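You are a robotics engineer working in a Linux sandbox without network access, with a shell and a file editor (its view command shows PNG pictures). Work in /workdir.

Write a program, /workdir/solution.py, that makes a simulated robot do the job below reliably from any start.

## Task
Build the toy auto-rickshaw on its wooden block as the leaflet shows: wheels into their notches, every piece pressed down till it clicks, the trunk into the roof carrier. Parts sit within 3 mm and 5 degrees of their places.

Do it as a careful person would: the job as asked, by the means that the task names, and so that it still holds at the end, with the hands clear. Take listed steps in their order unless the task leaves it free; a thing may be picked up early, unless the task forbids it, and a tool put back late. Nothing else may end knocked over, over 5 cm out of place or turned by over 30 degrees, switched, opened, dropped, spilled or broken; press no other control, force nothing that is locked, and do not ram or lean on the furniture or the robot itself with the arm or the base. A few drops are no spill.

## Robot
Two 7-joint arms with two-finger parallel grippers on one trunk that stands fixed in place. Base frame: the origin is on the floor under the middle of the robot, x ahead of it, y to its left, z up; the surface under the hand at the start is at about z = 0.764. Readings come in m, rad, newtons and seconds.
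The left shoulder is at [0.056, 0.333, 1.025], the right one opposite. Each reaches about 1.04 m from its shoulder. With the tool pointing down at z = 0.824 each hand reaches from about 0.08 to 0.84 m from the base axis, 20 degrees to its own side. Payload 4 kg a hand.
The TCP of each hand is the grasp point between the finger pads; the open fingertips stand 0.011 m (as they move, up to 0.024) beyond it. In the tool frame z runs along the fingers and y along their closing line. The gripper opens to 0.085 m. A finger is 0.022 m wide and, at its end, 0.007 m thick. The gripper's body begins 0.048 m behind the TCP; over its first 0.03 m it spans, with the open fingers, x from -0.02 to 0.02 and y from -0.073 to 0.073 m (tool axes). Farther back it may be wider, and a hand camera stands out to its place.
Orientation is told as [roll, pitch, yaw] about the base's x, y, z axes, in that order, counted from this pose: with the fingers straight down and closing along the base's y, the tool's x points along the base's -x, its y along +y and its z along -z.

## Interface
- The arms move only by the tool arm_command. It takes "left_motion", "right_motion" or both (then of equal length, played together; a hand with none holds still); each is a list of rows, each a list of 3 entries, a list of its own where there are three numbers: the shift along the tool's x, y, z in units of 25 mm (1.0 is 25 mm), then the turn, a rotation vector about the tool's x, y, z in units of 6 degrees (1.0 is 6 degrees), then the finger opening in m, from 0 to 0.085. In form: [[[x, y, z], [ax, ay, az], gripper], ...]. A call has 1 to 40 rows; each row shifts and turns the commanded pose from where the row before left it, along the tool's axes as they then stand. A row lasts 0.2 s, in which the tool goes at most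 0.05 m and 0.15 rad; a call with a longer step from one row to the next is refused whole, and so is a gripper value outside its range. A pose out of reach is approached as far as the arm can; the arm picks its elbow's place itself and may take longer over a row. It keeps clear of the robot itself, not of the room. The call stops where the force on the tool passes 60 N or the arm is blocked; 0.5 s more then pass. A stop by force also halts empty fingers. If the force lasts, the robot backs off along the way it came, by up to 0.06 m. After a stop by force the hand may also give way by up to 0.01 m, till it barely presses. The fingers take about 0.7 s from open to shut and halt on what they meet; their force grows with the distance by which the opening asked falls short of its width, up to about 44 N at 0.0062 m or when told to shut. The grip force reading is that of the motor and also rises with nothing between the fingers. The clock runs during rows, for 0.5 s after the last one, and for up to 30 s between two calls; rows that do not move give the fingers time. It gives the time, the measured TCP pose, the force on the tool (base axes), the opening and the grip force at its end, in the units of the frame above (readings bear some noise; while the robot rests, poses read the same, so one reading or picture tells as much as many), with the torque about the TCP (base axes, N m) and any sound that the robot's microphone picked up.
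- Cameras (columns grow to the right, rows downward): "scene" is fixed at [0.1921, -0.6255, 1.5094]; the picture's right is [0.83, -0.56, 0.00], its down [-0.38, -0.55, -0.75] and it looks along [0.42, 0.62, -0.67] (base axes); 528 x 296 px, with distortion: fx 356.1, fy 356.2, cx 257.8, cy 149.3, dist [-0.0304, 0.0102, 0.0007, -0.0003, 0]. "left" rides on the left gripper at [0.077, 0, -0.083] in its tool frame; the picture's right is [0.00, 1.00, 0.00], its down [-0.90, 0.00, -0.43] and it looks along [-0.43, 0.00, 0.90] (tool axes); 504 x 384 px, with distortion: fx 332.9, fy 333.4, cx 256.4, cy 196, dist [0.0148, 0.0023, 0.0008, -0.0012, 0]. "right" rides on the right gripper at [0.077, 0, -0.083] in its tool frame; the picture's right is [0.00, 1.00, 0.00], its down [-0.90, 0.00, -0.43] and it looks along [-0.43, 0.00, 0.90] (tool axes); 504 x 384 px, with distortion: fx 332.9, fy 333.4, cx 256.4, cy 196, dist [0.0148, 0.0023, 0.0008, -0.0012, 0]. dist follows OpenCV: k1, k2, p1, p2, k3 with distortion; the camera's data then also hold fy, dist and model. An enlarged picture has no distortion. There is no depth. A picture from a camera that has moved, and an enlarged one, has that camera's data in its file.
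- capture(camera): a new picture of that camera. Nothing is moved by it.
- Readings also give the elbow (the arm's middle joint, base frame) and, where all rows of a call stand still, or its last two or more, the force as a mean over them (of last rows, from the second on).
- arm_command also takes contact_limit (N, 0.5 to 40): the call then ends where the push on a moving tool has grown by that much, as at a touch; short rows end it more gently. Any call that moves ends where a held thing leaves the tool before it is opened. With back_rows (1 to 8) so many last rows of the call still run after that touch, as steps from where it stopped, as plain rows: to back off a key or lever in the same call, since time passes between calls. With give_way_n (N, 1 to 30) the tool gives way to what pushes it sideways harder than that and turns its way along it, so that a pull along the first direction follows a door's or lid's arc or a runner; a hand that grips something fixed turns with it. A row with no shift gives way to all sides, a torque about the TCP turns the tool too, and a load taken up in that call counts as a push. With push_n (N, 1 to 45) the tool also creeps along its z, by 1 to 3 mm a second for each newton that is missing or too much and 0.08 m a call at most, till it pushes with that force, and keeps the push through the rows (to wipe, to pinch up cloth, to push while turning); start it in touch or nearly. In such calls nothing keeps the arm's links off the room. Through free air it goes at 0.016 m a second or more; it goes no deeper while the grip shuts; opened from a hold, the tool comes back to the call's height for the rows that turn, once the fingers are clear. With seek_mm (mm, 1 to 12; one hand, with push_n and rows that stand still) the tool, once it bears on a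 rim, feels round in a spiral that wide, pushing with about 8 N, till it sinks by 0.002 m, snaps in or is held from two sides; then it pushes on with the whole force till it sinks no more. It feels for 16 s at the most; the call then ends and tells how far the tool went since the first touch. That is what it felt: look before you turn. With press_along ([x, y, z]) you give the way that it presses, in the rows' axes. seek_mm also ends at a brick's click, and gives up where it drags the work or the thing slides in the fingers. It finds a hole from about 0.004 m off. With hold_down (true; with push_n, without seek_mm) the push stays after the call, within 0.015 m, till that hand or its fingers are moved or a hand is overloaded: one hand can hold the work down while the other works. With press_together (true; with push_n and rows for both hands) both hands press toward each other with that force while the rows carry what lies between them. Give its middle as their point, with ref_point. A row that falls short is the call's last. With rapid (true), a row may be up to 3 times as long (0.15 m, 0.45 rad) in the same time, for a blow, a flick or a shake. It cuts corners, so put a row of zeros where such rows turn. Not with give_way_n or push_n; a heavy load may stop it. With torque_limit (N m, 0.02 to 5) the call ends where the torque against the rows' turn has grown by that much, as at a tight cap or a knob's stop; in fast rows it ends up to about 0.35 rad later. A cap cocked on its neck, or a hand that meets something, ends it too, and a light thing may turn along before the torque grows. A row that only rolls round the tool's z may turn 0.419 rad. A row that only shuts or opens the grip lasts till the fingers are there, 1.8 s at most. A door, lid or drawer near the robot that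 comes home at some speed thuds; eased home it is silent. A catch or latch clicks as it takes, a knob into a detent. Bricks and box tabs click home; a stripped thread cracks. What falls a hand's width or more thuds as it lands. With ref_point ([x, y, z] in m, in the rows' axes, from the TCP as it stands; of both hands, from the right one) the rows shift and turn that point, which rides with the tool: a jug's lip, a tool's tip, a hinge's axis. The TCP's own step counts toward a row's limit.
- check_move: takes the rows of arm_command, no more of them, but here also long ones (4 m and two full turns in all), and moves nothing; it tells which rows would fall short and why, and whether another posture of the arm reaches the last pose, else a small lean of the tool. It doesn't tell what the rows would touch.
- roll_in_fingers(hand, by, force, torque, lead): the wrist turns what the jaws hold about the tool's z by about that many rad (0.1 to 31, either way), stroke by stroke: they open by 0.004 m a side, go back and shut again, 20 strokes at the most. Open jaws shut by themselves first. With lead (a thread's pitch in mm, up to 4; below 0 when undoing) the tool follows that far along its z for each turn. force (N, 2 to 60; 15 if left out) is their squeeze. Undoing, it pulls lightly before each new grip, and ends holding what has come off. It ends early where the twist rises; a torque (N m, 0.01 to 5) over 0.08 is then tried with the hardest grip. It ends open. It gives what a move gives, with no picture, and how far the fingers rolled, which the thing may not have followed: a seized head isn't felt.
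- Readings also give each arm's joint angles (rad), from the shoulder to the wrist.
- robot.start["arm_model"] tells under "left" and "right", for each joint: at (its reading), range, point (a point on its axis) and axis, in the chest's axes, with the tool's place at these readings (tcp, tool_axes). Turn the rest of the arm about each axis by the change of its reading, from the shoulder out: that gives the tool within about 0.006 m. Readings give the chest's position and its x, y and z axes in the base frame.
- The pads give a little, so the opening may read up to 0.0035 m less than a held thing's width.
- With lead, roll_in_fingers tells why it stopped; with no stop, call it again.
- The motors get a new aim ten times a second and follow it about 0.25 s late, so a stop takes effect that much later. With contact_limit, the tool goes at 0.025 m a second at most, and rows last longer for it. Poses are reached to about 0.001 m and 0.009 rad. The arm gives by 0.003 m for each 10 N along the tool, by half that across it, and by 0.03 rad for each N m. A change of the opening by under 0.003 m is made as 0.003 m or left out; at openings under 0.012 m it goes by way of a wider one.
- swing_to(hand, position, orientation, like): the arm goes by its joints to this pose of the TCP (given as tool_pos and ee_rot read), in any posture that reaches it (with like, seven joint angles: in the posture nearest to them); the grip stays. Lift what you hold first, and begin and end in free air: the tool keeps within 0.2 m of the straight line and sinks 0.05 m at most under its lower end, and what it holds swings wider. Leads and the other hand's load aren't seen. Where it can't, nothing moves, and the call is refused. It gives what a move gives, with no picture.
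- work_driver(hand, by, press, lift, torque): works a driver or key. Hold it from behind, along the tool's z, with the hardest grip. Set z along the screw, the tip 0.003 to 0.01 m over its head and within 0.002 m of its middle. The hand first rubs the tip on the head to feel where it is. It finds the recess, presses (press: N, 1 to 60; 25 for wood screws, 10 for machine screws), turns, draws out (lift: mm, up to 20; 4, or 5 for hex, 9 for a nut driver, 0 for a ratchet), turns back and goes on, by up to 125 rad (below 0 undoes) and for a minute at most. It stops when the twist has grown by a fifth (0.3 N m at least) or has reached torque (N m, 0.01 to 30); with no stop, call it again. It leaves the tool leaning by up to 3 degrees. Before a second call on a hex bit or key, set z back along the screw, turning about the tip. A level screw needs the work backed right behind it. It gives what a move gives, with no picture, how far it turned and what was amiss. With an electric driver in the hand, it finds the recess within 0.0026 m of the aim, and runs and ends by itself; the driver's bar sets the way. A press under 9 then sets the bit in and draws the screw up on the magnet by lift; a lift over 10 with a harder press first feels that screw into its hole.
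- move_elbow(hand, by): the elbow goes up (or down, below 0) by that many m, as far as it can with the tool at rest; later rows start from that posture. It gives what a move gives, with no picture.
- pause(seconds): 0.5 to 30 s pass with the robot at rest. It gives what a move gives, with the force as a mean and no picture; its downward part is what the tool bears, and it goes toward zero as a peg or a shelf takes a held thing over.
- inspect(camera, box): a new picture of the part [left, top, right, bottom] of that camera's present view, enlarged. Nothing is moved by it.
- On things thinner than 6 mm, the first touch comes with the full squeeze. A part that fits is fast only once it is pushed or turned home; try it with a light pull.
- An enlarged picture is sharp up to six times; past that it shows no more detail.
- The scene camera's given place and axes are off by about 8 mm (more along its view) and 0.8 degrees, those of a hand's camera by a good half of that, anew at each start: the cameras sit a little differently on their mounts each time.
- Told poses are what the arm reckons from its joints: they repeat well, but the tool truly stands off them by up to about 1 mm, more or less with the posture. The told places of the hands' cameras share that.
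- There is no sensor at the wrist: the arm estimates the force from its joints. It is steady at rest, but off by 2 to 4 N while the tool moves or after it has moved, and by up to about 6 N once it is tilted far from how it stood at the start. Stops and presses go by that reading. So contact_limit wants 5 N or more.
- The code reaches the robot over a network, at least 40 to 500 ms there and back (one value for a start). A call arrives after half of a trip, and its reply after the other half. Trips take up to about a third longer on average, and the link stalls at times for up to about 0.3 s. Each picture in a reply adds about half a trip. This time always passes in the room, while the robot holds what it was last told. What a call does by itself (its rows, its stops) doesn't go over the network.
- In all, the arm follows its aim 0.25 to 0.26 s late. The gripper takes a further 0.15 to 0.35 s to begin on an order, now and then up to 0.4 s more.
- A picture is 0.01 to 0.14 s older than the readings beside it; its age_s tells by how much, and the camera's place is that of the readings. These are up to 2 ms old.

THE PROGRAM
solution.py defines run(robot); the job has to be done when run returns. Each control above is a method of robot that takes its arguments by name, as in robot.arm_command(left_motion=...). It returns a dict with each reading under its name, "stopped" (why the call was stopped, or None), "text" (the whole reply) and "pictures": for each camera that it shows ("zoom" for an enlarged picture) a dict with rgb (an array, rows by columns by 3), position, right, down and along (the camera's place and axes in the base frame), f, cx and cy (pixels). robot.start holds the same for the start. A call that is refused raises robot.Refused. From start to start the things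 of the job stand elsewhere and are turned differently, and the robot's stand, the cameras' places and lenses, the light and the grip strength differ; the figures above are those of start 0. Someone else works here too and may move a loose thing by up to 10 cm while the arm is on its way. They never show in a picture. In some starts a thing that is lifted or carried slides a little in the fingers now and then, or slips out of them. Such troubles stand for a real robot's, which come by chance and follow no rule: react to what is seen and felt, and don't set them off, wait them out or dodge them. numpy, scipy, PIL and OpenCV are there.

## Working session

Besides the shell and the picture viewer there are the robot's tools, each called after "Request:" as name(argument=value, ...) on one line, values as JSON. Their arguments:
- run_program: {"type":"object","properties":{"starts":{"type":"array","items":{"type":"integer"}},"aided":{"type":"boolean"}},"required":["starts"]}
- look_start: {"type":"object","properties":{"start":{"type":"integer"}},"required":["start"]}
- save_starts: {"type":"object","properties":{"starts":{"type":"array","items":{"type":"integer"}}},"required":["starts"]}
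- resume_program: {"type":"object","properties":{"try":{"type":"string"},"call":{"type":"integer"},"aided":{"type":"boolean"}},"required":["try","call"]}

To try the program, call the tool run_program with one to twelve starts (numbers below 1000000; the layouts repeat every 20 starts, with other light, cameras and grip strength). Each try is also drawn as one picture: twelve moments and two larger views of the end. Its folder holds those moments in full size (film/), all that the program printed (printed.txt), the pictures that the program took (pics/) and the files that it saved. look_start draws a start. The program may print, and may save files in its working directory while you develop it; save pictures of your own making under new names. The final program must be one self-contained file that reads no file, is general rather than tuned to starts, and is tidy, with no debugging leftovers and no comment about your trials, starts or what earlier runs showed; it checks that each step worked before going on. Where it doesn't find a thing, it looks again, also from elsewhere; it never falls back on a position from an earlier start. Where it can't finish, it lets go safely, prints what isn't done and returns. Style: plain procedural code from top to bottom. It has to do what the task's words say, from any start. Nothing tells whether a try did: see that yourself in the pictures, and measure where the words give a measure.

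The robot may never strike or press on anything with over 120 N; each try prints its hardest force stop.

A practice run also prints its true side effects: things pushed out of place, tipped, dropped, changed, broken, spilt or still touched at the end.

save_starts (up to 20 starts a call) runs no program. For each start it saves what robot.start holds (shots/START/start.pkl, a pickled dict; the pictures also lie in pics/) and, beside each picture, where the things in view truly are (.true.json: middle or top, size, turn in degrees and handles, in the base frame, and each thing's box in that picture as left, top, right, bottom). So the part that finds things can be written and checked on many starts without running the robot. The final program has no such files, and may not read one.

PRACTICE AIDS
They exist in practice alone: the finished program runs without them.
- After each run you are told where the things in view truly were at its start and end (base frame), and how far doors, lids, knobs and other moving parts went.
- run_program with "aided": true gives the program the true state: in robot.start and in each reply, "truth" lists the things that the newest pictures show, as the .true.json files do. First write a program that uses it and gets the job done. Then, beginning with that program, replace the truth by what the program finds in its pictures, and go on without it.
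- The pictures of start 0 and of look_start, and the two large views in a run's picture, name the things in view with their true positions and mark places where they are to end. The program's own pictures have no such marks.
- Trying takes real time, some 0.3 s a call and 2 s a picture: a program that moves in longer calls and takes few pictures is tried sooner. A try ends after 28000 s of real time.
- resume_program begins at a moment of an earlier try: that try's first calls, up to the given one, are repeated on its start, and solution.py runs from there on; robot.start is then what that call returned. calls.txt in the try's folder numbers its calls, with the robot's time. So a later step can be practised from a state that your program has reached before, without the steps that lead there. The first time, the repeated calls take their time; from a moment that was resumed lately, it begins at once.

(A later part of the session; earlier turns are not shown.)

```bash
cd /workdir && cat src/j_survey.py && cat t53.py && cat x_dev.py x_stress.py
```

```text
# ---------------------------------------------------------------- looking the table over

def slanted(azimuth, tilt):
    """The direction that points down, leaning by the tilt toward the azimuth (degrees)."""
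    return about(EZ, azimuth) @ about(EY, -tilt) @ -EZ


def levelled(T):
    return rigid(about(EZ, np.degrees(np.arctan2(T[1, 0] - T[0, 1], T[0, 0] + T[1, 1]))), T[:3, 3])


def stiffness_of(shift, lift, tilt, spin):
    """Ties a fit to its start, by how far it may be off: sideways and in height (mm), in tilt and spin (degrees)."""
    return np.diag(1 / np.r_[np.array([shift, shift, lift]) * MM, np.radians([tilt, tilt, spin])] ** 2) * 8


def find_frame(job):
    """Looks for the frame from one place after another."""
    for x, y in ((0.55, 0), (0.55, -0.25), (0.55, 0.25), (0.72, 0), (0.4, 0), (0.55, -0.45), (0.55, 0.45)):
        hand, centre = "left" if y > 0 else "right", np.array([x, y, job["table"] + 0.033])
        if go_to_viewpoint(job, hand, centre, -EZ, 0.44):
            view = take_picture(job, hand)
            poses, merit = scan(job, frame_model, view, centre, about(EZ, np.arange(0, 360, 3)), 3 * MM, 55)
            if merit.max() > 0.22:
                job["poses"]["frame"] = job["poses"]["board"] = poses[merit.argmax()]
                return True
    return False


def survey(job, hand):
    """Pictures from above of this hand's half of the board and of the table round it."""
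    board, views = job["poses"]["board"], []
    side = np.sign(board[1, 0]) * SIDE[hand]
    for x, y in ((120, -30), (120, 190), (360, 190), (360, -30)):
        target = carry(board, np.array([side * x, y, TABLE_TOP]) * MM)
        outward = np.degrees(np.arctan2(*(target - shoulder(hand))[1::-1]))
        if any(go_to_viewpoint(job, hand, target, slanted(outward, tilt), 0.40) for tilt in (0, 15, 30)):
            views.append(take_picture(job, hand))
    return views


def frame_pictures(job, hand):
    """Close pictures of the frame from five sides."""
    frame, views = job["poses"]["frame"], []
    outward = np.degrees(np.arctan2(*(frame[:3, 3] - shoulder(hand))[1::-1]))
    for azimuth, tilt in ((0, 0), (75, 35), (0, 42), (-75, 35), (180, 18)):
        if go_to_viewpoint(job, hand, frame[:3, 3], slanted(outward + azimuth, tilt), 0.27):
            views.append(take_picture(job, hand, carry(frame, job["shapes"]["frame"]["hull"]), 0.02))
    return views


def leaflet_picture(job, hand):
    board = job["poses"]["board"]
    target, behind = carry(board, np.array([0, 300, 30]) * MM), np.degrees(np.arctan2(board[1, 1], board[0, 1]))
    reached = any(go_to_viewpoint(job, hand, target, slanted(behind - 30 * SIDE[hand], tilt), 0.5)
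                  for tilt in (35, 45, 25))
    return [take_picture(job, hand)] if reached else []


def find_leaflet(job, views):
    """Finds the leaflet that stands behind the board, so that the hands keep off it.

    Its plane is the one on which the views show the same print; its edges then tell where it stands in that plane."""
    shape, board = job["shapes"]["leaflet"], job["poses"]["board"]
    sheet = np.array([(x, y, 0) for x in range(-180, 181, 9) for y in range(20, 250, 9)]) * MM
    planes = [board @ offset(0, y, TABLE_TOP) @ rigid(about(EZ, yaw) @ about(EX, 60))
              for y in range(210, 380, 2) for yaw in range(-15, 16)]
    details = []
    for view in views:
        grey = view["image"][..., 0]
        detail = np.tanh(8 * (cv2.GaussianBlur(grey, (0, 0), 1.5) - cv2.GaussianBlur(grey, (0, 0), 6))) * view["free"]
        details.append(np.pad(detail[1:-1, 1:-1], 1))

    def likeness(T):
        prints = [sample(detail, project(view, carry(T, sheet))[0]) for view, detail in zip(views, details)]
        return (np.sum(prints, 0) ** 2 - np.sum(np.square(prints), 0)).sum()

    plane = max(planes, key=likeness)
    T = max((plane @ offset(x, 0, 0) for x in range(-160, 161, 4)), key=lambda T: judge(job, "leaflet", T, views))
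    T = refine_pose(shape, T, views, (), (4, 3, 3, 2), stiffness_of(5, 1, 0.3, 1))
    if judge(job, "leaflet", T, views) > 0.15:
        job["poses"]["leaflet"] = T


def get_bearings(job):
    """Finds the frame, calibrates the cameras on it and surveys the table; tells whether that worked."""
    for hand in HANDS:
        job[hand]["mount"] = job[hand]["told_mount"]
    park(job, "left")
    if not find_frame(job):
        return False
    job["poses"].update({name: job["poses"]["board"] @ entry["pocket"] for name, entry in KIT.items()})
    close, wide, ahead = [], [], []
    for hand in ("right", "left"):
        close += frame_pictures(job, hand)
        ahead += leaflet_picture(job, hand)
        wide += survey(job, hand)
        match_told_poses(job[hand])
    for view in close + wide + ahead:
        place_view(job[view["hand"]], view)
    if not calibrate(job, close, wide + ahead):
        return False
    frame = job["poses"]["frame"] = levelled(job["poses"]["frame"])
    board = refine_pose(job["shapes"]["board"], frame, wide, known_things(job, ["board"]), (6, 5, 4, 3, 2, 2),
                        stiffness_of(0.5, 0.05, 0.01, 2))
    job["poses"]["board"], job["table"] = levelled(board), board[2, 3] + TABLE_TOP * MM
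    job["poses"].update({name: job["poses"]["board"] @ entry["pocket"] for name, entry in KIT.items()})
    for hand in HANDS:
        learn_cast(job, hand, [view for view in close if view["hand"] == hand])
        learn_backdrop(job, hand, [view for view in wide if view["hand"] == hand])
    find_leaflet(job, ahead)
    job["survey"] = wide + ahead
    for name in KIT:
        T = refine_pose(job["shapes"][name], job["poses"][name], wide, known_things(job, [name]), (3, 2, 1.5, 1),
                        stiffness_of(2, 0.3, 0.2, 1))
        if judge(job, name, T, wide) > 0.33:
            job["poses"][name] = T
        else:
            del job["poses"][name]
    return True


def nearer_hands(place):
    return sorted(HANDS, key=lambda hand: np.linalg.norm(place - shoulder(hand)))


def close_pictures(job, hand, name, centre, count=3):
    """Enlarged pictures of the room round the centre, from sides that lie well apart and have a free view."""
    radius, things = job["shapes"][name]["reach"] + 0.012, known_things(job, [name])
    points = centre + sphere_points(40) * radius * [0.5, 0.5, 0.1]
    distance = 0.2 + radius
    sights = np.array([-EZ] + [slanted(azimuth, tilt) for azimuth in range(0, 360, 30) for tilt in (25, 45)])
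    merit = []
    for sight in sights:
        strain = viewpoints(job, hand, centre, sight, distance)[2]
        eye = rigid(rotation(turn_between(EZ, sight)), centre - sight * distance)
        free = in_sight(dict(job[hand]["lens"], T=eye), points, things).mean()
        merit.append(2 * free - 0.3 * strain.min() if len(strain) else -np.inf)
    merit, views, apart = np.array(merit), [], np.full(len(sights), 1.0)
    while len(views) < count and merit.max() > 0.6:
        k = (merit + apart).argmax()
        merit[k] = -np.inf
        if go_to_viewpoint(job, hand, centre, sights[k], distance):
            views.append(take_picture(job, hand, centre + sphere_points(40) * radius, 0))
            apart = np.minimum(apart, np.linalg.norm(sights - sights[k], axis=1))
    return views


def study(job, name, centre):
    """Looks closely at a place where the piece may lie; if it does, notes its pose."""
    for hand in nearer_hands(centre):
        set_opening(job, hand, WIDEST)
        views = close_pictures(job, hand, name, centre)
        if len(views) > 1:
            score, T = fit_anywise(job, name, centre, views, 10)
            if score > 0.38:
                job["poses"][name] = T
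            return score > 0.38
    return False


def locate(job, name, views, centres=None):
    """Searches the views for the piece, by its colours or at the given centres, and checks the likeliest places."""
    job["poses"].pop(name, None)
    guesses = []
    for centre in colour_spots(job, name, views)[:4] if centres is None else centres:
        if showing := views_of(job, name, centre, views):
            guesses.append(fit_anywise(job, name, centre, showing, 4))
            if guesses[-1][0] > 0.55:
                break
    guesses.sort(key=score_of, reverse=True)
    return any(study(job, name, carry(T, job["shapes"][name]["middle"])) for score, T in guesses[:3] if score > 0.25)


def landing(job, name, point):
    """Where the piece's middle would come to rest if it fell straight down from the point."""
    reach = job["shapes"][name]["reach"]
    tops = np.vstack([carry(T, shape["skin"]["p"]) for shape, T in known_things(job, [name])])
    under = (np.linalg.norm(tops[:, :2] - point[:2], axis=1) < 0.3 * reach) & (tops[:, 2] < point[2])
    return np.r_[point[:2], min(point[2], tops[under, 2].max(initial=job["table"]) + 0.5 * reach)]


def search_vehicle(job, name, near):
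    """Looks for a piece that has fallen onto or into the vehicle, beginning near a point."""
    frame, step = job["poses"]["frame"], max(20, 0.7 * job["shapes"][name]["reach"] / MM)
    hand, views = nearer_hands(frame[:3, 3])[0], []
    set_opening(job, hand, WIDEST)
    for azimuth, tilt in ((0, 0), (0, 40), (90, 30), (-90, 30), (180, 20)):
        if go_to_viewpoint(job, hand, frame[:3, 3] + EZ * 0.04, slanted(azimuth, tilt), 0.32):
            views.append(take_picture(job, hand))
    grid = np.array(list(itertools.product(np.arange(-125, 125, step), np.arange(-50, 70, step), (60, 160)))) * MM
    centres = np.unique(np.round([landing(job, name, point) for point in carry(frame, grid)], 3), axis=0)
    return locate(job, name, views, centres[np.argsort(np.linalg.norm(centres - near, axis=1))])


def look_around(job, centre):
    """Wide pictures from three sides of the place where a piece was last seen."""
    hand, views = nearer_hands(centre)[0], []
    target = np.r_[centre[:2], job["table"]]
    outward = np.degrees(np.arctan2(*(target - shoulder(hand))[1::-1]))
    set_opening(job, hand, WIDEST)
    for azimuth, tilt in ((-60, 25), (0, 12), (60, 25), (0, 35)):
        if len(views) < 3 and go_to_viewpoint(job, hand, target, slanted(outward + azimuth, tilt), 0.36):
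            views.append(take_picture(job, hand))
    return views


def recheck(job, views):
    """Forgets the loose pieces that the views should show but don't, for a falling piece may have knocked them away."""
    for name in [name for name in KIT if name in job["poses"] and name not in job["fitted"]]:
        shape, T, others = job["shapes"][name], job["poses"][name], known_things(job, [name])
        skins = [visible_skin(shape, carry(inverse(T), view["T"][:3, 3]), 60)[0] for view in views]
        showing = [view for view, skin in zip(views, skins) if in_sight(view, carry(T, skin), others).mean() > 0.7]
        found = refine_pose(shape, T, showing, others, (3, 2, 1.5, 1), stiffness_of(2, 0.3, 0.2, 1))
        if showing and judge(job, name, found, showing) < 0.3:
            forget(job, name, T)


def search(job, name):
    """Looks for a lost piece under where it was last seen, round there, all over the table and on the vehicle."""
    last = landing(job, name, job["last_seen"].get(name, (job["poses"]["board"] @ KIT[name]["pocket"])[:3, 3]))
    views = look_around(job, last)
    recheck(job, views)
    if study(job, name, last) or locate(job, name, views):
        return True
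    views = []
    for hand in HANDS:
        set_opening(job, hand, WIDEST)
        views += survey(job, hand) + leaflet_picture(job, hand)
    recheck(job, views)
    return locate(job, name, views) or search_vehicle(job, name, last)


def recover(job, name):
    """Searches for the piece and for the others that turn out to have moved; tells whether the piece was found."""
    known = list(job["poses"])
    for _ in range(2):
        if name not in job["poses"]:
            search(job, name)
        for other in [other for other in known if other not in job["poses"]]:
            known.remove(other)
            search(job, other)
    return name in job["poses"]
# t53.py RUN START piece firstview "<pose>" : scores of pose and flips
from t42 import *
run,st,name,i,pose=sys.argv[1:6]; i=int(i)
job,V=load_dump(run,int(st)); state(job,V,i); job['poses'].pop(name,None); views=[V[i],V[i+1],V[i+2]]
T=board_pose(job,pose); sh=job['shapes'][name]; pitch=np.clip(sh["reach"] / 16, 1.2 * MM, 5 * MM)
for U in [T]+flips(name,T):
    s,W=settle(job,name,U,views,pitch/2); R=refine_pose(sh,U,views,known_things(job,[name]),(3,2.5,2,1.5,1,1,1,1))
    print('%.2f'%s,fmt(job,W),'judge %.2f paint %.2f'%(judge(job,name,W,views),misplaced_paint(job,name,W,views)),'| direct %.2f %.2f'%(judge(job,name,R,views),misplaced_paint(job,name,R,views)),fmt(job,R))
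import resource,pickle,time,traceback,sys,os,warnings
warnings.filterwarnings("ignore","Gimbal")
CAP=2300
_log=open('log.txt','w'); _t0=time.time(); _store=[]; _job=[None]; _depth=[0]
def _fmt(a):
    if isinstance(a,np.ndarray):
        if a.shape==(4,4):
            B=_job[0]['poses'].get('board',np.eye(4)) if _job[0] else np.eye(4); D=inverse(B)@a
            return '<%.1f %.1f %.1f|%.1f %.1f %.1f>'%(*D[:3,3]*1000,*Rotation.from_matrix(D[:3,:3]).as_euler('xyz',degrees=True))
        return str(np.round(a,3).tolist()) if a.size<=7 else 'arr%s'%(a.shape,)
    if isinstance(a,dict): return '' if 'poses' in a else 'v%d'%a['id'] if 'id' in a else '{%s}'%' '.join('%s:%s'%(k,_fmt(v)) for k,v in a.items()) if len(a)<10 else 'dict'
    if isinstance(a,(list,tuple)): return '['+' '.join(_fmt(x) for x in a[:8])+']'
    if isinstance(a,(float,np.floating)): return '%.3g'%a
    return str(a)[:150]
def log(*a): print('%4.0f'%(_job[0] or {}).get('clock',0),' '*_depth[0]+' '.join(_fmt(x) for x in a),file=_log,flush=True)
def _trace(name):
    f=globals()[name]
    def g(*a,**k):
        _depth[0]+=1; t=time.process_time()
        try: r=f(*a,**k)
        finally: _depth[0]-=1
        log(name,*a,*k.values(),'->',r,'(%.0fs)'%(time.process_time()-t) if time.process_time()-t>2 else ''); return r
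    globals()[name]=g
_enlarge=enlarge
def enlarge(job,hand,corners):
    v=_enlarge(job,hand,corners); v['id']=len(_store)
    _store.append(dict(jpg=cv2.imencode('.jpg',v['rgb'],[cv2.IMWRITE_JPEG_QUALITY,96,cv2.IMWRITE_JPEG_SAMPLING_FACTOR,cv2.IMWRITE_JPEG_SAMPLING_FACTOR_444])[1],f=v['f'],c=v['c'],told=v['told'],hand=hand,width=v['width'],poses=dict(job['poses']),holds=job[hand]['holds'],grip=job[hand].get('grip'),clock=job.get('clock'),other=(job[OTHER[hand]]['tool'],job[OTHER[hand]]['width'],job[OTHER[hand]]['holds'],job[OTHER[hand]].get('grip')),fitted=list(job['fitted'])))
    job['calls']+=1
    return v
_take_reading=take_reading
def take_reading(job,reply):
    _job[0]=job; job['clock']=reply.get('clock',0); job['calls']=job.get('calls',-1)+1
    job['text']=reply.get('text','')
    if reply.get('stopped') or 'heard' in job['text']: log('  !',str(reply.get('stopped') or '')[:130],*[l for l in job['text'].split('\n') if 'heard' in l])
    if 'truth' in reply: job['truth']=reply['truth']
    return _take_reading(job,reply)
def dump(job):
    keep=lambda arm:{k:v for k,v in arm.items() if k!='evidence'}
    pickle.dump(dict(pics=_store,poses=job['poses'],table=job['table'],fitted=job['fitted'],survey=[v['id'] for v in job['survey']],**{h:keep(job[h]) for h in HANDS}),open('dump.pkl','wb'))

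def _d(A,B):
    D=inverse(A)@B; return '(%.1f %.1f %.1f|%.1f %.1f %.1f)'%(*D[:3,3]*1000,*np.degrees(rotation_vector(D[:3,:3])))
def _wrap(name):
    def deco(w):
        f=globals()[name]; globals()[name]=lambda *a,**k: w(f,*a,**k)
    return deco
def _short(name):
    @_wrap(name)
    def _(f,job,*a):
        _depth[0]+=1
        try: r=f(job,*a)
        finally: _depth[0]-=1
        log(name,a[0] if a else '','->',r); return r
_notes=[]
@_wrap('follow')
def _(f,job,name,T,views,*a,**k):
    r=f(job,name,T,views,*a,**k); who=sys._getframe(2).f_code.co_name
    if name=='vehicle': _notes.append('%s%d %.2f%s'%(views[0]['hand'][0],views[0]['id'],r[0],'(%.1f %.1f %.1f)'%tuple((inverse(T)@r[1])[:3,3]*1000)))
    else: log(who,*views,'%.2f'%r[0],_d(T,r[1]),*(['|',*_notes] if _notes else [])); _notes.clear()
    return r
@_wrap('plan_move')
def _(f,job,name):
    if job['clock']>CAP: raise RuntimeError('time cap')
    t=time.process_time(); p=f(job,name); tl=lambda T:np.degrees(np.arccos(np.clip(-T[2,2],-1,1)))
    if p is None: log('PLAN',name,job['poses'][name],'NONE'); return p
    T=job['poses'][name]; tip=carry(p['grasp'],EZ*fingertip(p['width'])*MM)/MM
    log('PLAN',name,T,'%s w%.0f come%.0f go%.0f tilt %.0f>%.0f tip(%.0f %.0f %.0f) lean%.0f'%(p['hand'][0],p['width'],p['come'],p.get('go',0),tl(T@p['lean']@p['grasp']),tl(p['end']@p['grasp']),*tip,angle_between(p['lean'],np.eye(4))),*([p['kind'].upper(),p['end']] if p['kind']!='place' else []),'%.0fs'%(time.process_time()-t)); return p
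@_wrap('move')
def _(f,job,hand,poses,*a,**k):
    arm=job[hand]; r=f(job,hand,poses,*a,**k); who=sys._getframe(2).f_code.co_name
    if who in('lower','push_down') or 'push_n' in k or (r and who!='travel'):
        held=inverse(job['poses']['frame'])@arm['tool']@(arm['grip'] if arm['holds'] else offset(0,0,fingertip(0)))
        if arm['holds']: held=shifted(held,-KIT[arm['holds']]['place'][:3,3])
        log(who,{a:b for a,b in k.items() if a in('contact_limit','push_n')},'at',np.round(held[:3,3]*1000,1),'F',np.round(arm['force'],1),'w%.1f'%arm['width'],job['text'][:200].replace('\n',' ') if 'push_n' in k else '')
    return r
_find_path=find_path
def find_path(job,hand,goal):
    r=_find_path(job,hand,goal)
    if r is None: log('NOPATH',hand,job[hand]['tool'],goal)
    return r
for _n in 'get_bearings locate search pick_up insert set_down hold_out press_home put_aside fit_piece'.split(): _short(_n)
@_wrap('study')
def _(f,job,name,centre):
    n=len(_store); r=f(job,name,centre); log('study',name,'v%d..'%n,r,job.get('score'),job['poses'].get(name)); return r
@_wrap('fit_anywise')
def _(f,job,*a):
    r=f(job,*a); job['score']=r[0]; return r
@_wrap('build')
def _(f,job):
    try: f(job)
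    except Exception: log('CRASH'); traceback.print_exc(file=_log); _log.flush()
    log('END fitted',len(job['fitted']),'calls',job['calls'],'pics',len(_store),'real %.0f'%(time.time()-_t0)); dump(job)

@_wrap('fit_piece')
def _(f,job,name):
    if name in job['fitted']: return True
    if not os.path.exists('base.pkl'): pickle.dump({h:job[h]['evidence'].astype(np.float16) for h in HANDS},open('base.pkl','wb'))
    state={k:({a:b for a,b in v.items() if a!='evidence'} if k in HANDS else v) for k,v in job.items() if k not in('robot','shapes','survey','truth')}
    pickle.dump(state,open('ck_%s.pkl'%name.replace(' ','_'),'wb')); log('==',name,'call',job['calls'],'rss',resource.getrusage(0).ru_maxrss//1000,'frame',np.round(job['poses']['frame'][:3,3]*1000,1).tolist())
    return f(job,name)

@_wrap('plan_shove')
def _(f,job,name):
    r=f(job,name); log('SHOVE',r); return r
CAP=4200
_rng=[None]; _drops={}
_move_plain=move
def move(job,hand,poses,*a,**k):
    arm=job[hand]; name=arm['holds']
    if _rng[0] is None and 'survey' in job and job['survey']: _rng[0]=np.random.default_rng(int(abs(job['poses']['frame'][0,3])*1e7)%100000)
    if name and sys._getframe(1).f_code.co_name=='travel' and _drops.get(name,0)<2:
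        rows=rows_along([arm['tool'],*poses],arm['opening'],0.045)
        if 6<len(rows) and _rng[0].random()<(0.55,0.3)[_drops.get(name,0)]:
            _drops[name]=_drops.get(name,0)+1
            n=int(min(len(rows),38)*(0.25+0.75*_rng[0].random())); rows=rows[:n]
            wide=min(WIDEST,arm['width']+12)*MM
            rows[-1][2]=wide; rows+=[[[0,0,0],[0,0,0],wide]]*2
            take_reading(job,job['robot'].arm_command(**{hand+'_motion':rows}))
            log('DROP',name,arm['tool']@arm['grip'])
            take_reading(job,job['robot'].arm_command(**{hand+'_motion':[[[0,0,0],[0,0,0],0]]}))
            return 'dropped'
    return _move_plain(job,hand,poses,*a,**k)
```

```bash
cd /workdir && cat src/e_cam.py src/f_colour.py src/f_world.py src/c_edge.py
```

```text
# ---------------------------------------------------------------- the hand cameras

def camera_pose(picture):
    axes = Rotation.from_matrix(np.array([picture["right"], picture["down"], picture["along"]]).T)
    return rigid(axes.as_matrix(), picture["position"])


def steady_tool(arm, told):
    """The tool's pose as the camera's told pose gives it, which is steadier than the reading."""
    return shifted(told, -arm["told_offset"]) @ inverse(arm["told_mount"])


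def place_view(arm, view, others=()):
    """Gives the view its camera's pose and what is in its way: its own fingers and other (shape, pose) things."""
    tool = steady_tool(arm, view["told"])
    view["T"] = tool @ arm["mount"]
    fingers = finger_shape(round(view["width"])), tool
    view["blockers"] = [(dict(shape, shrink=-MM), T) for shape, T in [fingers, *others]]
    view["free"] = cv2.erode(1 - silhouette(view, view["blockers"]), np.ones((7, 7)))


def take_picture(job, hand, points=None, margin=0.01):
    """A picture of the camera's whole view, or enlarged to show the points with a margin round them."""
    arm = job[hand]
    lens = arm["lens"]
    corners = np.array([[0, 0], lens["size"]])
    if points is not None:
        pixels, depth = project(dict(lens, T=arm["tool"] @ arm["mount"]), points)
        low, high = np.clip([pixels.min(0), pixels.max(0)], *corners)
        share = ((high - low + 2 * margin * lens["f"] / depth.mean()) / lens["size"]).max()
        half = lens["size"] * np.clip(share, 1 / 6, 1) / 2
        middle = np.clip((low + high) / 2, half, lens["size"] - half)
        corners = np.array([middle - half, middle + half])
    return enlarge(job, hand, corners)


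def enlarge(job, hand, corners):
    arm = job[hand]
    picture = job["robot"].inspect(camera=hand, box=np.round(corners).astype(int).ravel().tolist())["pictures"]["zoom"]
    told = camera_pose(picture)
    arm["pairs"].append((arm["reading"], told))
    view = dict(make_view(picture), hand=hand, told=told, width=arm["width"])
    arm["tool"] = steady_tool(arm, told)
    place_view(arm, view, hand_things(job, OTHER[hand])[:2])
    return view


def match_told_poses(arm):
    """Finds how the camera's told pose follows from the tool's reading: by its mount and a small fixed shift."""
    mounts = np.array([inverse(tool) @ told for tool, told in arm["pairs"]])
    terms = [np.c_[np.eye(3), tool[:3, :3].T] for tool, _ in arm["pairs"]] + [np.eye(3, 6, 3) / 5]
    fit = np.linalg.lstsq(np.vstack(terms), np.r_[mounts[:, :3, 3].ravel(), 0, 0, 0], rcond=None)[0]
    arm["told_mount"] = rigid(Rotation.from_matrix(mounts[:, :3, :3]).mean().as_matrix(), fit[:3])
    arm["told_offset"] = fit[3:]


def viewpoints(job, hand, target, sight, distance):
    """Reachable tool poses that look at the target along the line of sight, with their postures and strains."""
    mount = job[hand]["mount"]
    sight = unit(np.array(sight, float))
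    aim = rotation(turn_between(mount[:3, :3] @ unit(np.array([0, -0.17, 1])), sight))
    tools = np.array([rigid(R, target - sight * distance - R @ mount[:3, 3])
                      for R in about(sight, np.arange(0, 360, 20)) @ aim])
    joints, strain = postures(hand, tools)
    strain += np.where(tools[:, 2, 2] < -0.55, 1 + tools[:, 2, 2], np.inf)
    return tools[strain < np.inf], joints[strain < np.inf], strain[strain < np.inf]


def go_to_viewpoint(job, hand, target, sight, distance):
    tools, joints, strain = viewpoints(job, hand, target, sight, distance)
    effort = strain + 0.25 * np.abs(joints[:, 6] - job[hand]["joints"][6])
    things = obstacles(job)
    for tool in tools[np.argsort(effort)][:6]:
        if hand_clearance(tool, job[hand]["opening"], things, 0.02) >= 0.02 and travel(job, hand, tool, rest=2):
            return True
    return False
# ---------------------------------------------------------------- colours

# For each colour: brightness and its spread, hue (the two colour differences), spread along and across that hue.
PAINTS = dict(green=(4.3, 0.5, -0.92, 0.18, 0.38, 0.13), black=(4.0, 0.45, 0.06, 0.05, 0.1, 0.05),
              red=(4.3, 0.45, 1.3, 0.61, 0.33, 0.08), yellow=(4.4, 0.45, 0.4, 1.55, 0.5, 0.16),
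              blue=(4.6, 0.45, -0.46, -0.62, 0.2, 0.08), white=(5.25, 0.3, 0.01, 0.02, 0.05, 0.04),
              grey=(4.9, 0.4, 0.01, 0.01, 0.06, 0.04), tan=(4.6, 0.4, 0.58, 0.68, 0.15, 0.05),
              chrome=(4.9, 0.5, 0.15, 0.18, 0.3, 0.08), wood=(4.7, 0.3, 0.39, 0.51, 0.07, 0.04),
              walnut=(4.45, 0.3, 0.44, 0.44, 0.1, 0.04), paper=(5.25, 0.25, 0.04, 0.12, 0.06, 0.04))
COLOUR_LOW, COLOUR_STEP = np.array([2.6, -1.8, -1.3]), np.array([0.25, 0.04, 0.04])
COLOUR_BINS = np.array([13, 100, 100])


def colour_bins(arm, colours):
    cell = np.clip(((colours - arm["cast"] - COLOUR_LOW) / COLOUR_STEP).astype(int), 0, COLOUR_BINS - 1)
    return np.ravel_multi_index(np.moveaxis(cell, -1, 0), COLOUR_BINS)


def learn_cast(job, hand, views):
    """Takes the camera's colour cast from the grey frame."""
    shape, T = job["shapes"]["frame"], job["poses"]["frame"]
    seen = []
    for view in views:
        points = carry(T, visible_skin(shape, carry(inverse(T), view["T"][:3, 3]), 200)[0])
        seen.append(sample(view["image"], project(view, points[in_sight(view, points, [])])[0]))
    job[hand]["cast"] = np.median(np.vstack(seen), 0) * [0, 1, 1]


def ground_of(job, view, without=()):
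    """For each pixel: 0 where it shows the board or what lies on it, 1 beside the board, 2 under a known thing."""
    ground = 1 - silhouette(view, [(job["shapes"]["board"], job["poses"]["board"])])
    ground[silhouette(view, known_things(job, ["board", *without])) >= view["free"]] = 2
    return ground


def learn_backdrop(job, hand, views):
    """Tabulates, on and beside the board, how much each pixel colour speaks for each paint (from -1 to 1)."""
    arm = job[hand]
    counts = np.zeros(3 * COLOUR_BINS.prod())
    for view in views:
        cells = colour_bins(arm, view["image"]) + ground_of(job, view).astype(int) * COLOUR_BINS.prod()
        counts += np.bincount(cells.ravel(), minlength=len(counts))
    counts = gaussian_filter(counts.reshape(3, *COLOUR_BINS)[:2], (0, 1.2, 0.8, 0.8)).reshape(2, -1)
    usual = counts / counts.sum(1, keepdims=True) + 0.03 / COLOUR_BINS.prod()
    light, *hue = (np.indices(COLOUR_BINS).reshape(3, -1) + 0.5) * COLOUR_STEP[:, None] + COLOUR_LOW[:, None]
    table = []
    for colour in COLOURS:
        level, spread, a, b, along, across = PAINTS[colour]
        u, v = unit(np.array([[a, b], [-b, a]])) @ (np.array(hue) - [[a], [b]])
        paint = np.exp(-0.5 * (((light - level) / spread) ** 2 + (u / along) ** 2 + (v / across) ** 2))
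        table.append(np.minimum(np.log10(0.1 + paint / paint.sum() / usual), 1))
    arm["evidence"] = np.array(table, np.float16)


def colour_evidence(job, view, pixels, paints, colours=None):
    """How much the view's pixels speak for the paints."""
    arm = job[view["hand"]]
    if "beside" not in view:
        view["beside"] = 1 - silhouette(view, [(job["shapes"]["board"], job["poses"]["board"])])
    colours = sample(view["image"], pixels) if colours is None else colours
    return arm["evidence"][paints, sample(view["beside"], pixels), colour_bins(arm, colours)].astype(np.float32)
# ---------------------------------------------------------------- what is known about the room

def table_model():
    return [box(4000, 4000, (-100, 0), "wood")], []


@functools.cache
def keep_out_zones():
    """Room beside and behind the board (in its axes) where other household things may stand."""
    zones = [box(2000, (480, 900), (TABLE_TOP, 260), "wood"),
             *pair(lambda s: box((s * 520, s * 1000), (160, 480), (TABLE_TOP, 130), "wood")),
             *pair(lambda s: box((s * 660, s * 1000), (-100, 160), (TABLE_TOP, 150), "wood"))]
    return [build_shape([zone], pitch=2000.0) for zone in zones]


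def start_job(robot):
    job = dict(robot=robot, table=0.764, poses={}, fitted=[], clicked=False, survey=[], last_seen={},
               shapes={name: shape_of(entry["model"]) for name, entry in KIT.items()})
    job["shapes"].update(frame=shape_of(frame_model), board=shape_of(board_model, 4.0),
                         leaflet=shape_of(leaflet_model, 6.0))
    job["shapes"]["vehicle"] = job["shapes"]["frame"]
    job.update({hand: dict(opening=WIDEST, holds=None, stays=True, shunned=[]) for hand in HANDS})
    take_reading(job, robot.start)
    for hand in HANDS:
        arm, picture = job[hand], robot.start["pictures"][hand]
        arm["lens"] = dict(f=picture["f"], c=np.array([picture["cx"], picture["cy"]]),
                           size=np.array(picture["rgb"].shape[1::-1]))
        arm["pairs"] = [(arm["reading"], camera_pose(picture))]
        match_told_poses(arm)
        arm["mount"] = arm["told_mount"]
    return job


def fast_pieces(job):
    return tuple(name for name in job["fitted"] if KIT[name]["clicks"])


def known_things(job, without=()):
    """The (shape, pose) of all that is known to stand about; "vehicle" names the frame with what is fast on it."""
    without = [*without, "frame", *fast_pieces(job)] if "vehicle" in without else without
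    return [(job["shapes"][name], T) for name, T in job["poses"].items() if name not in without]


def hand_things(job, hand):
    """The hand where it stands and the piece in it."""
    arm = job[hand]
    load = [(job["shapes"][arm["holds"]], arm["tool"] @ arm["grip"])] if arm["holds"] else []
    return [(shape, arm["tool"]) for shape in hand_shapes(arm["width"])] + load


def obstacles(job, without=()):
    zones = [(zone, job["poses"]["board"]) for zone in keep_out_zones()] if job["poses"] else []
    return [(shape_of(table_model, 2000.0), rigid(p=EZ * job["table"])), *zones, *known_things(job, without)]


def forget(job, name, T):
    """Notes that the piece, last seen at this pose, has to be looked for."""
    job["poses"].pop(name, None)
    job["last_seen"][name] = carry(T, job["shapes"][name]["middle"])


def shift_board(job, frame):
    """Notes a new pose of the frame. The board is loose, and all that stands on it has gone along."""
    change, board = levelled(frame @ inverse(job["poses"]["frame"])), inverse(job["poses"]["board"])
    low, high = job["shapes"]["board"]["bounds"][:, :2]
    for name, T in job["poses"].items():
        place = (board @ T)[:2, 3]
        if (low < place).all() and (place < high).all():
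            job["poses"][name] = change @ T
# ---------------------------------------------------------------- fitting a shape's edges to pictures

def make_view(picture, camera=None):
    """A picture with its camera's pose, as brightness and two colour differences on a log scale."""
    r, g, b = cv2.split(np.log(cv2.GaussianBlur(picture["rgb"].astype(np.float32), (0, 0), 0.7) + 14))
    return dict(T=camera, f=picture["f"], c=np.array([picture["cx"], picture["cy"]]), rgb=picture["rgb"],
                size=np.array(r.shape[::-1]),
                image=cv2.merge([(r + g + b) / 3, 1.5 * (r - g), 1.2 * ((r + g) / 2 - b)]))


def project(view, points):
    q = (points - view["T"][:3, 3]) @ view["T"][:3, :3]
    depth = np.maximum(q[..., 2], 0.01)
    return view["c"] + view["f"] * q[..., :2] / depth[..., None], depth


def sample(image, pixels):
    flat = pixels.reshape(len(pixels), -1, 2).astype(np.float32)
    return cv2.remap(image, flat, None, cv2.INTER_LINEAR, borderMode=cv2.BORDER_REPLICATE).reshape(
        pixels.shape[:-1] + image.shape[2:])


def silhouette(view, things):
    """A mask of the pixels that the (shape, pose) things cover."""
    mask = np.zeros(view["size"][::-1], np.uint8)
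    for shape, T in things:
        for corners in shape["outlines"]:
            pixels, depth = project(view, carry(T, corners))
            if depth.min() > 0.01:
                cv2.fillConvexPoly(mask, cv2.convexHull(np.round(pixels).astype(np.int32)), 1)
    return mask


def in_sight(view, points, blockers):
    """Which points lie in the picture and behind none of the (shape, pose) blockers."""
    pixels, depth = project(view, points)
    seen = ((pixels > 3) & (pixels < view["size"] - 4)).all(1) & (depth > 0.03)
    eye = view["T"][:3, 3]
    for shape, T in [*blockers, *view.get("blockers", ())]:
        if not seen.any():
            break
        middle, sight = carry(T, shape["middle"]) - eye, points - eye
        reach = np.clip(sight @ middle / (sight * sight).sum(1), 0, 1)
        near = np.flatnonzero(seen & (np.linalg.norm(sight * reach[:, None] - middle, axis=1) < shape["reach"]))
        if len(near):
            back = inverse(T)
            seen[near] = ~hidden(shape, carry(back, eye), carry(back, points[near]), shape.get("shrink", 0.4 * MM))
    return seen


def edges_in_view(shape, T, view, blockers, most=500):
    edges = visible_edges(shape, carry(inverse(T), view["T"][:3, 3]))
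    use = np.flatnonzero(in_sight(view, carry(T, edges["p"]), blockers)) if len(edges["p"]) else np.zeros(0, int)
    use = use[np.linspace(0, len(use) - 1, min(most, len(use))).astype(int)]
    return {key: value[use] for key, value in edges.items()}


def measure_edges(edges, T, view, window):
    """Looks across each edge sample for the picture's edge, up to window metres off.

    Gives the samples in the world, the directions across them, the distances found and their strengths."""
    points = carry(T, edges["p"])
    pixels, depth = project(view, points)
    scale = view["f"] / depth
    along = project(view, points + edges["along"] @ T[:3, :3].T * MM)[0] - pixels
    length = np.linalg.norm(along, axis=1) / (scale * MM)
    along = unit(along)
    across = along[:, ::-1] * [1, -1]
    outward = project(view, points + edges["out"] @ T[:3, :3].T * MM)[0] - pixels
    across *= np.where((across * outward).sum(1, keepdims=True) < 0, -1, 1)

    reach = max(3.0, window * np.median(scale))
    stride = max(1.0, reach / 14)
    half = int(np.ceil(reach / stride)) + 1
    steps = np.arange(-half - 1, half + 2) * stride
    spread = np.array([-1, -0.5, 0, 0.5, 1]) * max(1.2, 0.7 * MM * np.median(scale))
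    grid = pixels[:, None, None] + steps[:, None, None] * across[:, None, None] + spread[:, None] * along[:, None, None]
    profile = sample(view["image"], grid).mean(2)
    slope = np.linalg.norm(profile[:, 2:] - profile[:, :-2], axis=2)
    middle, before, after = slope[:, 1:-1], slope[:, :-2], slope[:, 2:]
    merit = middle / (middle + 0.12) * ((middle >= before) & (middle >= after))
    best = (merit * np.exp(-0.5 * (steps[2:-2] / (0.6 * reach)) ** 2)).argmax(1)
    rows = np.arange(len(points))
    m, b, a = middle[rows, best], before[rows, best], after[rows, best]
    found = steps[2:-2][best] + stride * np.clip((a - b) / np.maximum(2 * (2 * m - a - b), 1e-6), -0.5, 0.5)
    strength = np.clip(m / 0.10 - 0.25, 0, 1) * (merit[rows, best] > 0) * np.clip(length * 2 - 0.3, 0, 1)

    ray = (pixels - view["c"]) / view["f"]
    normal = np.c_[across, -(across * ray).sum(1)] @ view["T"][:3, :3].T
    return points, normal, found / scale, strength * np.where(edges["soft"], 0.15, 1.0), scale


def refine_pose(shape, T, views, blockers=(), windows=(4, 4, 3, 2, 1.5, 1, 1), stiffness=None):
    """Moves the shape till its edges lie on the pictures' edges. A stiffness matrix ties it to where it began."""
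    start = T
    for k, window in enumerate(windows):
        if k % 2 == 0:
            seen = [(view, edges_in_view(shape, T, view, blockers)) for view in views]
            seen = [(view, edges) for view, edges in seen if len(edges["p"]) > 5]
        if not seen:
            break
        found = [measure_edges(edges, T, view, window * MM) for view, edges in seen]
        points, normal, gap, strength, scale = map(np.concatenate, zip(*found))
        pivot = carry(T, shape["middle"])
        J = np.c_[normal, np.cross(points - pivot, normal)]
        tolerance = np.maximum(0.25 * window * MM, 0.5 / scale)
        damping = np.diag([1.0] * 3 + [shape["reach"] ** 2] * 3) * 0.3 / np.median(tolerance) ** 2
        drift = np.r_[pivot - carry(start, shape["middle"]), rotation_vector(T[:3, :3] @ start[:3, :3].T)]
        tie = np.zeros((6, 6)) if stiffness is None else stiffness
        step = np.zeros(6)
        for softness in (2.0, 1.4, 1.0):
            weight = strength / ((softness * tolerance) ** 2 + (gap - J @ step) ** 2) ** 2 * (softness * tolerance) ** 2
            step = np.linalg.solve(J.T @ (J * weight[:, None]) + damping + tie, J.T @ (gap * weight) - tie @ drift)
        T = nudged(T, step, pivot)
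    return T
```

```bash
cd /workdir && export OMP_NUM_THREADS=1 && grep -n "def visible_skin" -A16 src/a_geo.py && cat t42.py h.py | head -120 && grep -n "def cowl_model" -A14 src/b_models.py && grep -n "def windscreen_model\|def screen_model" -A14 src/b_models.py
```

```text
233:def visible_skin(shape, eye, count):
234-    """Skin samples spread evenly over what the eye sees of the shape, their colours and the area seen."""
235-    s = shape["skin"]
236-    facing = np.flatnonzero((unit(eye - s["p"]) * s["n"]).sum(1) > s["lot"])
237-    tried = facing[:2 * count]
238-    use = tried[~hidden(shape, eye, s["p"][tried])]
239-    return s["p"][use[:count]], s["colour"][use[:count]], len(facing) * len(use) / max(len(tried), 1) * s["area"]
240-
241-
242-def clearance(shape, T, others, limit):
243-    """The least gap between the shape and the other (shape, pose) things, looked at up to the limit only."""
244-    gap = limit
245-    middle = carry(T, shape["middle"])
246-    for other, U in others:
247-        local = (middle - U[:3, 3]) @ U[:3, :3]
248-        if np.linalg.norm(local - np.clip(local, *other["bounds"])) > shape["reach"] + limit:
249-            continue
# replay check_grip calls with large changes
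from h import *
import re,warnings; warnings.filterwarnings('ignore')
def state(job,V,i):
    v=V[i]; hand=v['hand']; o=OTHER[hand]
    job['poses']=dict(v['poses']); job['fitted']=list(v['fitted']); job['shapes']['vehicle']=vehicle_shape(fast_pieces(job))
    job[hand].update(tool=steady_tool(job[hand],v['told']),width=v['width'],holds=v['holds'],grip=v['grip'])
    job[o].update(tool=v['other'][0],width=v['other'][1],holds=None)
    return hand
if __name__=='__main__':
  _follow=follow
  import h as H
  def follow(job,name,T,views,freedom,pivot,stiffness,pitch=1.2*MM,count=10):
    if name=='vehicle': return _follow(job,name,T,views,freedom,pivot,stiffness,pitch,count)
    shape, blockers = job["shapes"][name], known_things(job, [name])
    leap = likeliest_step(job, name, T, views, step_grid(*freedom, shape["reach"], pitch, count), pivot, pitch)
    near, far = (refine_pose(shape, start, views, blockers, (2.5 * pitch / MM, 2, 1.5, 1, 1, 0.7), stiffness) for start in (T, leap))
    way=lambda A,B:np.linalg.norm(carry(A, shape["hull"]) - carry(B, shape["hull"]), axis=1).mean()/MM
    sh=[in_sight(v,carry(T,visible_edges(shape,carry(inverse(T),v['T'][:3,3]))['p']),blockers).mean() for v in views]
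    print('   at %.2f near %.2f (%.1f mm %.0f°) far %.2f (%.1f mm %.0f°) seen'%(judge(job,name,T,views),judge(job,name,near,views),way(T,near),angle_between(T,near),judge(job,name,far,views),way(T,far),angle_between(T,far)),np.array(sh),end='')
    return 1,T
  H.follow=follow
  for d in sorted(glob.glob('runs/%s_start*/dump.pkl'%sys.argv[1]))[int(sys.argv[2])::2]:
    st=int(d.split('start')[1].split('/')[0]); job,V=load_dump(sys.argv[1],st)
    for l in open(d.replace('dump.pkl','log.txt')):
        m=re.match(r' *(\d+) +check_grip v(\d+) v(\d+) ([\d.]+) \((.*?)\|(.*?)\) \| ',l)
        if not m: continue
        p,r=np.array(m[5].split(),float),np.array(m[6].split(),float)
        if np.linalg.norm(p)<2.5 and np.linalg.norm(r)<3.5: continue
        i=int(m[2]); hand=state(job,V,i-2); q=[V[i-2],V[i-1],V[i],V[i+1]]
        H.picture_of=lambda *a:q.pop(0)
        h=(inverse(job['poses']['frame'])@job[hand]['tool']@job[hand]['grip'])[2,3]-KIT[job[hand]['holds']]['place'][2,3]
        print(st,m[1],job[hand]['holds'][:9],'v%d h%.0f'%(i,h*1000),end=''); check_grip(job,hand); print()
# offline harness
import glob,pickle,time,sys,json,os
for _f in sorted(glob.glob('/workdir/src/*.py')): exec(compile(open(_f).read(),_f,'exec'))
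from show import grid
np.set_printoptions(precision=2,suppress=True,linewidth=190)
RUNS={int(r.split('start')[1])%20:r for r in glob.glob('/workdir/runs/01[234]_start*') if os.path.exists(r+'/survey.pkl')}
def load(k):
    D=pickle.load(open(RUNS[k]+'/survey.pkl','rb'))
    job=dict(table=0.764,poses={},fitted=[],survey=[],leaflet=[],shapes={n:shape_of(e['model']) for n,e in KIT.items()},F=D['F'])
    job['shapes'].update(frame=shape_of(frame_model),board=shape_of(board_model,4.0),leaflet=shape_of(leaflet_model,6.0))
    V={}
    for h in HANDS:
        arm=job[h]=dict(lens=D['lens'][h],opening=85,holds=None,shunned=[],pairs=[D['start'][h]]+[(p['reading'],p['told']) for p in D['pics'].values() if p['hand']==h])
        match_told_poses(arm); arm['mount']=arm['told_mount']
    if os.path.exists(f'/workdir/cache/cal{k}.pkl'):
        c=pickle.load(open(f'/workdir/cache/cal{k}.pkl','rb'))
        for h in HANDS: job[h]['mount']=c[h]
        job['poses'].update(c['poses'])
    for n,p in D['pics'].items():
        v=dict(make_view(dict(rgb=cv2.imdecode(p['jpg'],1),f=p['f'],cx=p['c'][0],cy=p['c'][1])),hand=p['hand'],told=p['told'],width=min(85,p['width']),name=n)
        place_view(job[p['hand']],v); V[n]=v
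    return job,V
def draw(v,items,blockers=(),gam=0.7):
    im=(255*(v['rgb'][...,::-1]/255.)**gam).astype('u1').copy()
    for sh,T in items:
        e=edges_in_view(sh,T,v,blockers,3000)
        if not len(e['p']): continue
        for (x,y),o in zip(project(v,carry(T,e['p']))[0],e['outline']): cv2.circle(im,(int(x*8),int(y*8)),5,(255,0,255) if o else (255,255,0),-1,cv2.LINE_AA,3)
    return im
TRUTH={}
_n=None
for _l in open('/workdir/tab.txt'):
    if not _l.startswith(' '): _n=_l.strip(); continue
    _a=_l.replace('[',' ').replace(']',' ').replace(',',' ').split()
    TRUTH.setdefault((_n,int(_a[0])),[]).append([float(x) for x in _a[1:11]])
NAMES={'rear axle':'rear axle','front wheel':'front wheel','floor':'toy floor','mudguard':'front mudguard','headlamp':'toy headlamp','driver seat':'driver seat','passenger seat':'passenger seat','handlebar':'toy handlebar','rear shell':'rear shell','cowl':'front cowl','windscreen':'toy windscreen','right door':'grille door','left door':'grille door','canopy':'toy canopy','roof carrier':'roof carrier','trunk':'toy trunk'}
def in_pocket(job,k,n):
    P=job['F']@KIT[n]['pocket']; c=carry(P,job['shapes'][n]['middle'])
    return any(np.linalg.norm(np.array(t[:3])-c)<0.004 and abs(t[6]+90)<3 and t[7]<5 for t in TRUTH.get((NAMES[n],k),[]))

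def load_dump(run,start):
    D=pickle.load(open(f'/workdir/runs/{run}_start{start}/dump.pkl','rb'))
    job=dict(table=D['table'],poses=dict(D['poses']),fitted=[],survey=[],clicks=0,shapes={n:shape_of(e['model']) for n,e in KIT.items()})
    job['shapes'].update(frame=shape_of(frame_model),board=shape_of(board_model,4.0),leaflet=shape_of(leaflet_model,6.0))
    job['shapes']['vehicle']=job['shapes']['frame']; job['last_seen']={}
    for h in HANDS: job[h]=dict(D[h],holds=None,shunned=[])
    class Lazy(dict):
        def __missing__(s,i):
            p=D['pics'][i]
            v=dict(make_view(dict(rgb=cv2.imdecode(p['jpg'],1),f=p['f'],cx=p['c'][0],cy=p['c'][1])),hand=p['hand'],told=p['told'],width=min(85,p['width']),id=i,poses=p['poses'],holds=p['holds'],grip=p['grip'])
            v['other']=p.get('other'); v['fitted']=p.get('fitted')
            place_view(job[p['hand']],v,[(x,p['other'][0]) for x in hand_shapes(p['other'][1])] if 'other' in p else ()); s[i]=v; return v
    V=Lazy(); job['survey']=[V[i] for i in D['survey']]; job['npics']=len(D['pics'])
    keep=job['poses']; job['poses']={n:keep['board']@e['pocket'] for n,e in KIT.items()}|{n:keep[n] for n in('board','frame')}
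    for h in HANDS if D["survey"] else (): learn_backdrop(job,h,[v for v in job["survey"][:-2] if v["hand"]==h])
    job['poses']=keep
    return job,V
def fmt(job,a):
    D=inverse(job['poses']['board'])@a
    return '<%.1f %.1f %.1f|%.1f %.1f %.1f>'%(*D[:3,3]*1000,*Rotation.from_matrix(D[:3,:3]).as_euler('xyz',degrees=True))
def board_pose(job,text):
    x=np.array(text.strip('<>').replace('|',' ').split(),float)
    return job['poses']['board']@rigid(Rotation.from_euler('xyz',x[3:],degrees=True).as_matrix(),x[:3]*MM)
76:def cowl_model():
77-    return ([box(17, 83.9, (40, 49), "green"), box(17, 83.9, (0, 42.5), "green", 2.2), peg(9, 40, "green"),
78-             box((7, 8.9), 80, (32.5, 38), "yellow"),
79-             *pair(lambda s: box((7, 9), (s * 28, s * 38), (18.3, 26.3), "yellow"))], mouth((0, 0, 49), 4.6, 48.6))
80-
81-
82-def windscreen_model():
83-    return [box(6, 82, (0, 5.8), "black"), box(6, 82, (35, 39.8), "black"), peg(4, 48, "black"),
84-            *pair(lambda s: box(6, (s * 35, s * 41), (5.8, 35), "black"))], []
85-
86-
87-def door_model():
88-    return [box(85.7, 5, (0, 80.8), "green"), peg(60, 4, "green"), box(85, 5.8, (20.5, 25.5), "yellow")], []
89-
90-
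82:def windscreen_model():
83-    return [box(6, 82, (0, 5.8), "black"), box(6, 82, (35, 39.8), "black"), peg(4, 48, "black"),
84-            *pair(lambda s: box(6, (s * 35, s * 41), (5.8, 35), "black"))], []
85-
86-
87-def door_model():
88-    return [box(85.7, 5, (0, 80.8), "green"), peg(60, 4, "green"), box(85, 5.8, (20.5, 25.5), "yellow")], []
89-
90-
91-def canopy_model():
92-    visor = [(153.6, 11.8), (168.2, 9.1), (176.9, 0.6), (175.5, -2.1), (153.6, 4.8)]
93-    return [box((-12, 154.6), 114, (0, 11.8), "black", 0.4), prism(visor, 109.6, "black"), peg(10, 36, "black"),
94-            box((107.6, 117.2), 43.7, (8, 32.7), "yellow", 2.6)], mouth((50, 0, 11.8), 24.6, 20.6)
95-
96-
```

```bash
cd /workdir && export OMP_NUM_THREADS=1 && python t53.py 031 307 cowl 274 "<184.7 49.1 -18.7|0.2 0.1 -175.7>"; python t53.py 031 311 windscreen 333 "<66.3 88.3 8.1|-89.7 0.2 -174.6>"; python t53.py 031 311 windscreen 412 "<45.7 -0.5 58.2|0 0.4 -179.8>"
```

```text
0.67 <184.7 49.1 -18.7|0.2 0.1 -175.7> judge 0.76 paint 0.11 | direct 0.76 0.11 <184.7 49.1 -18.7|0.2 0.1 -175.7>
0.39 <182.4 51.7 29.9|-178.7 3.0 -176.3> judge 0.53 paint 0.12 | direct 0.55 0.12 <184.5 49.2 31.9|-179.8 0.1 -175.9>
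0.48 <183.4 49.1 29.8|180.0 -2.1 4.2> judge 0.58 paint 0.08 | direct 0.58 0.08 <184.3 49.0 31.6|-179.9 -0.4 3.9>
0.76 <184.8 49.1 -18.6|-0.2 -0.1 4.3> judge 0.78 paint 0.04 | direct 0.78 0.04 <184.7 49.1 -18.7|-0.2 -0.1 4.3>
0.54 <66.2 88.3 8.0|-89.7 0.1 -174.3> judge 0.54 paint 0.00 | direct 0.54 0.00 <66.2 88.3 7.9|-89.7 0.1 -174.1>
0.56 <69.9 49.9 7.9|89.2 1.2 -176.6> judge 0.56 paint 0.00 | direct 0.62 0.00 <70.4 48.6 8.2|90.3 0.0 -173.6>
0.55 <45.6 -0.4 58.2|-0.1 -0.2 -179.5> judge 0.63 paint 0.00 | direct 0.63 0.00 <45.6 -0.4 58.2|-0.1 -0.3 -179.5>
0.49 <44.6 -0.7 94.6|-179.9 2.0 -179.8> judge 0.58 paint 0.00 | direct 0.64 0.00 <45.9 -0.3 98.7|180.0 0.0 -179.3>
```

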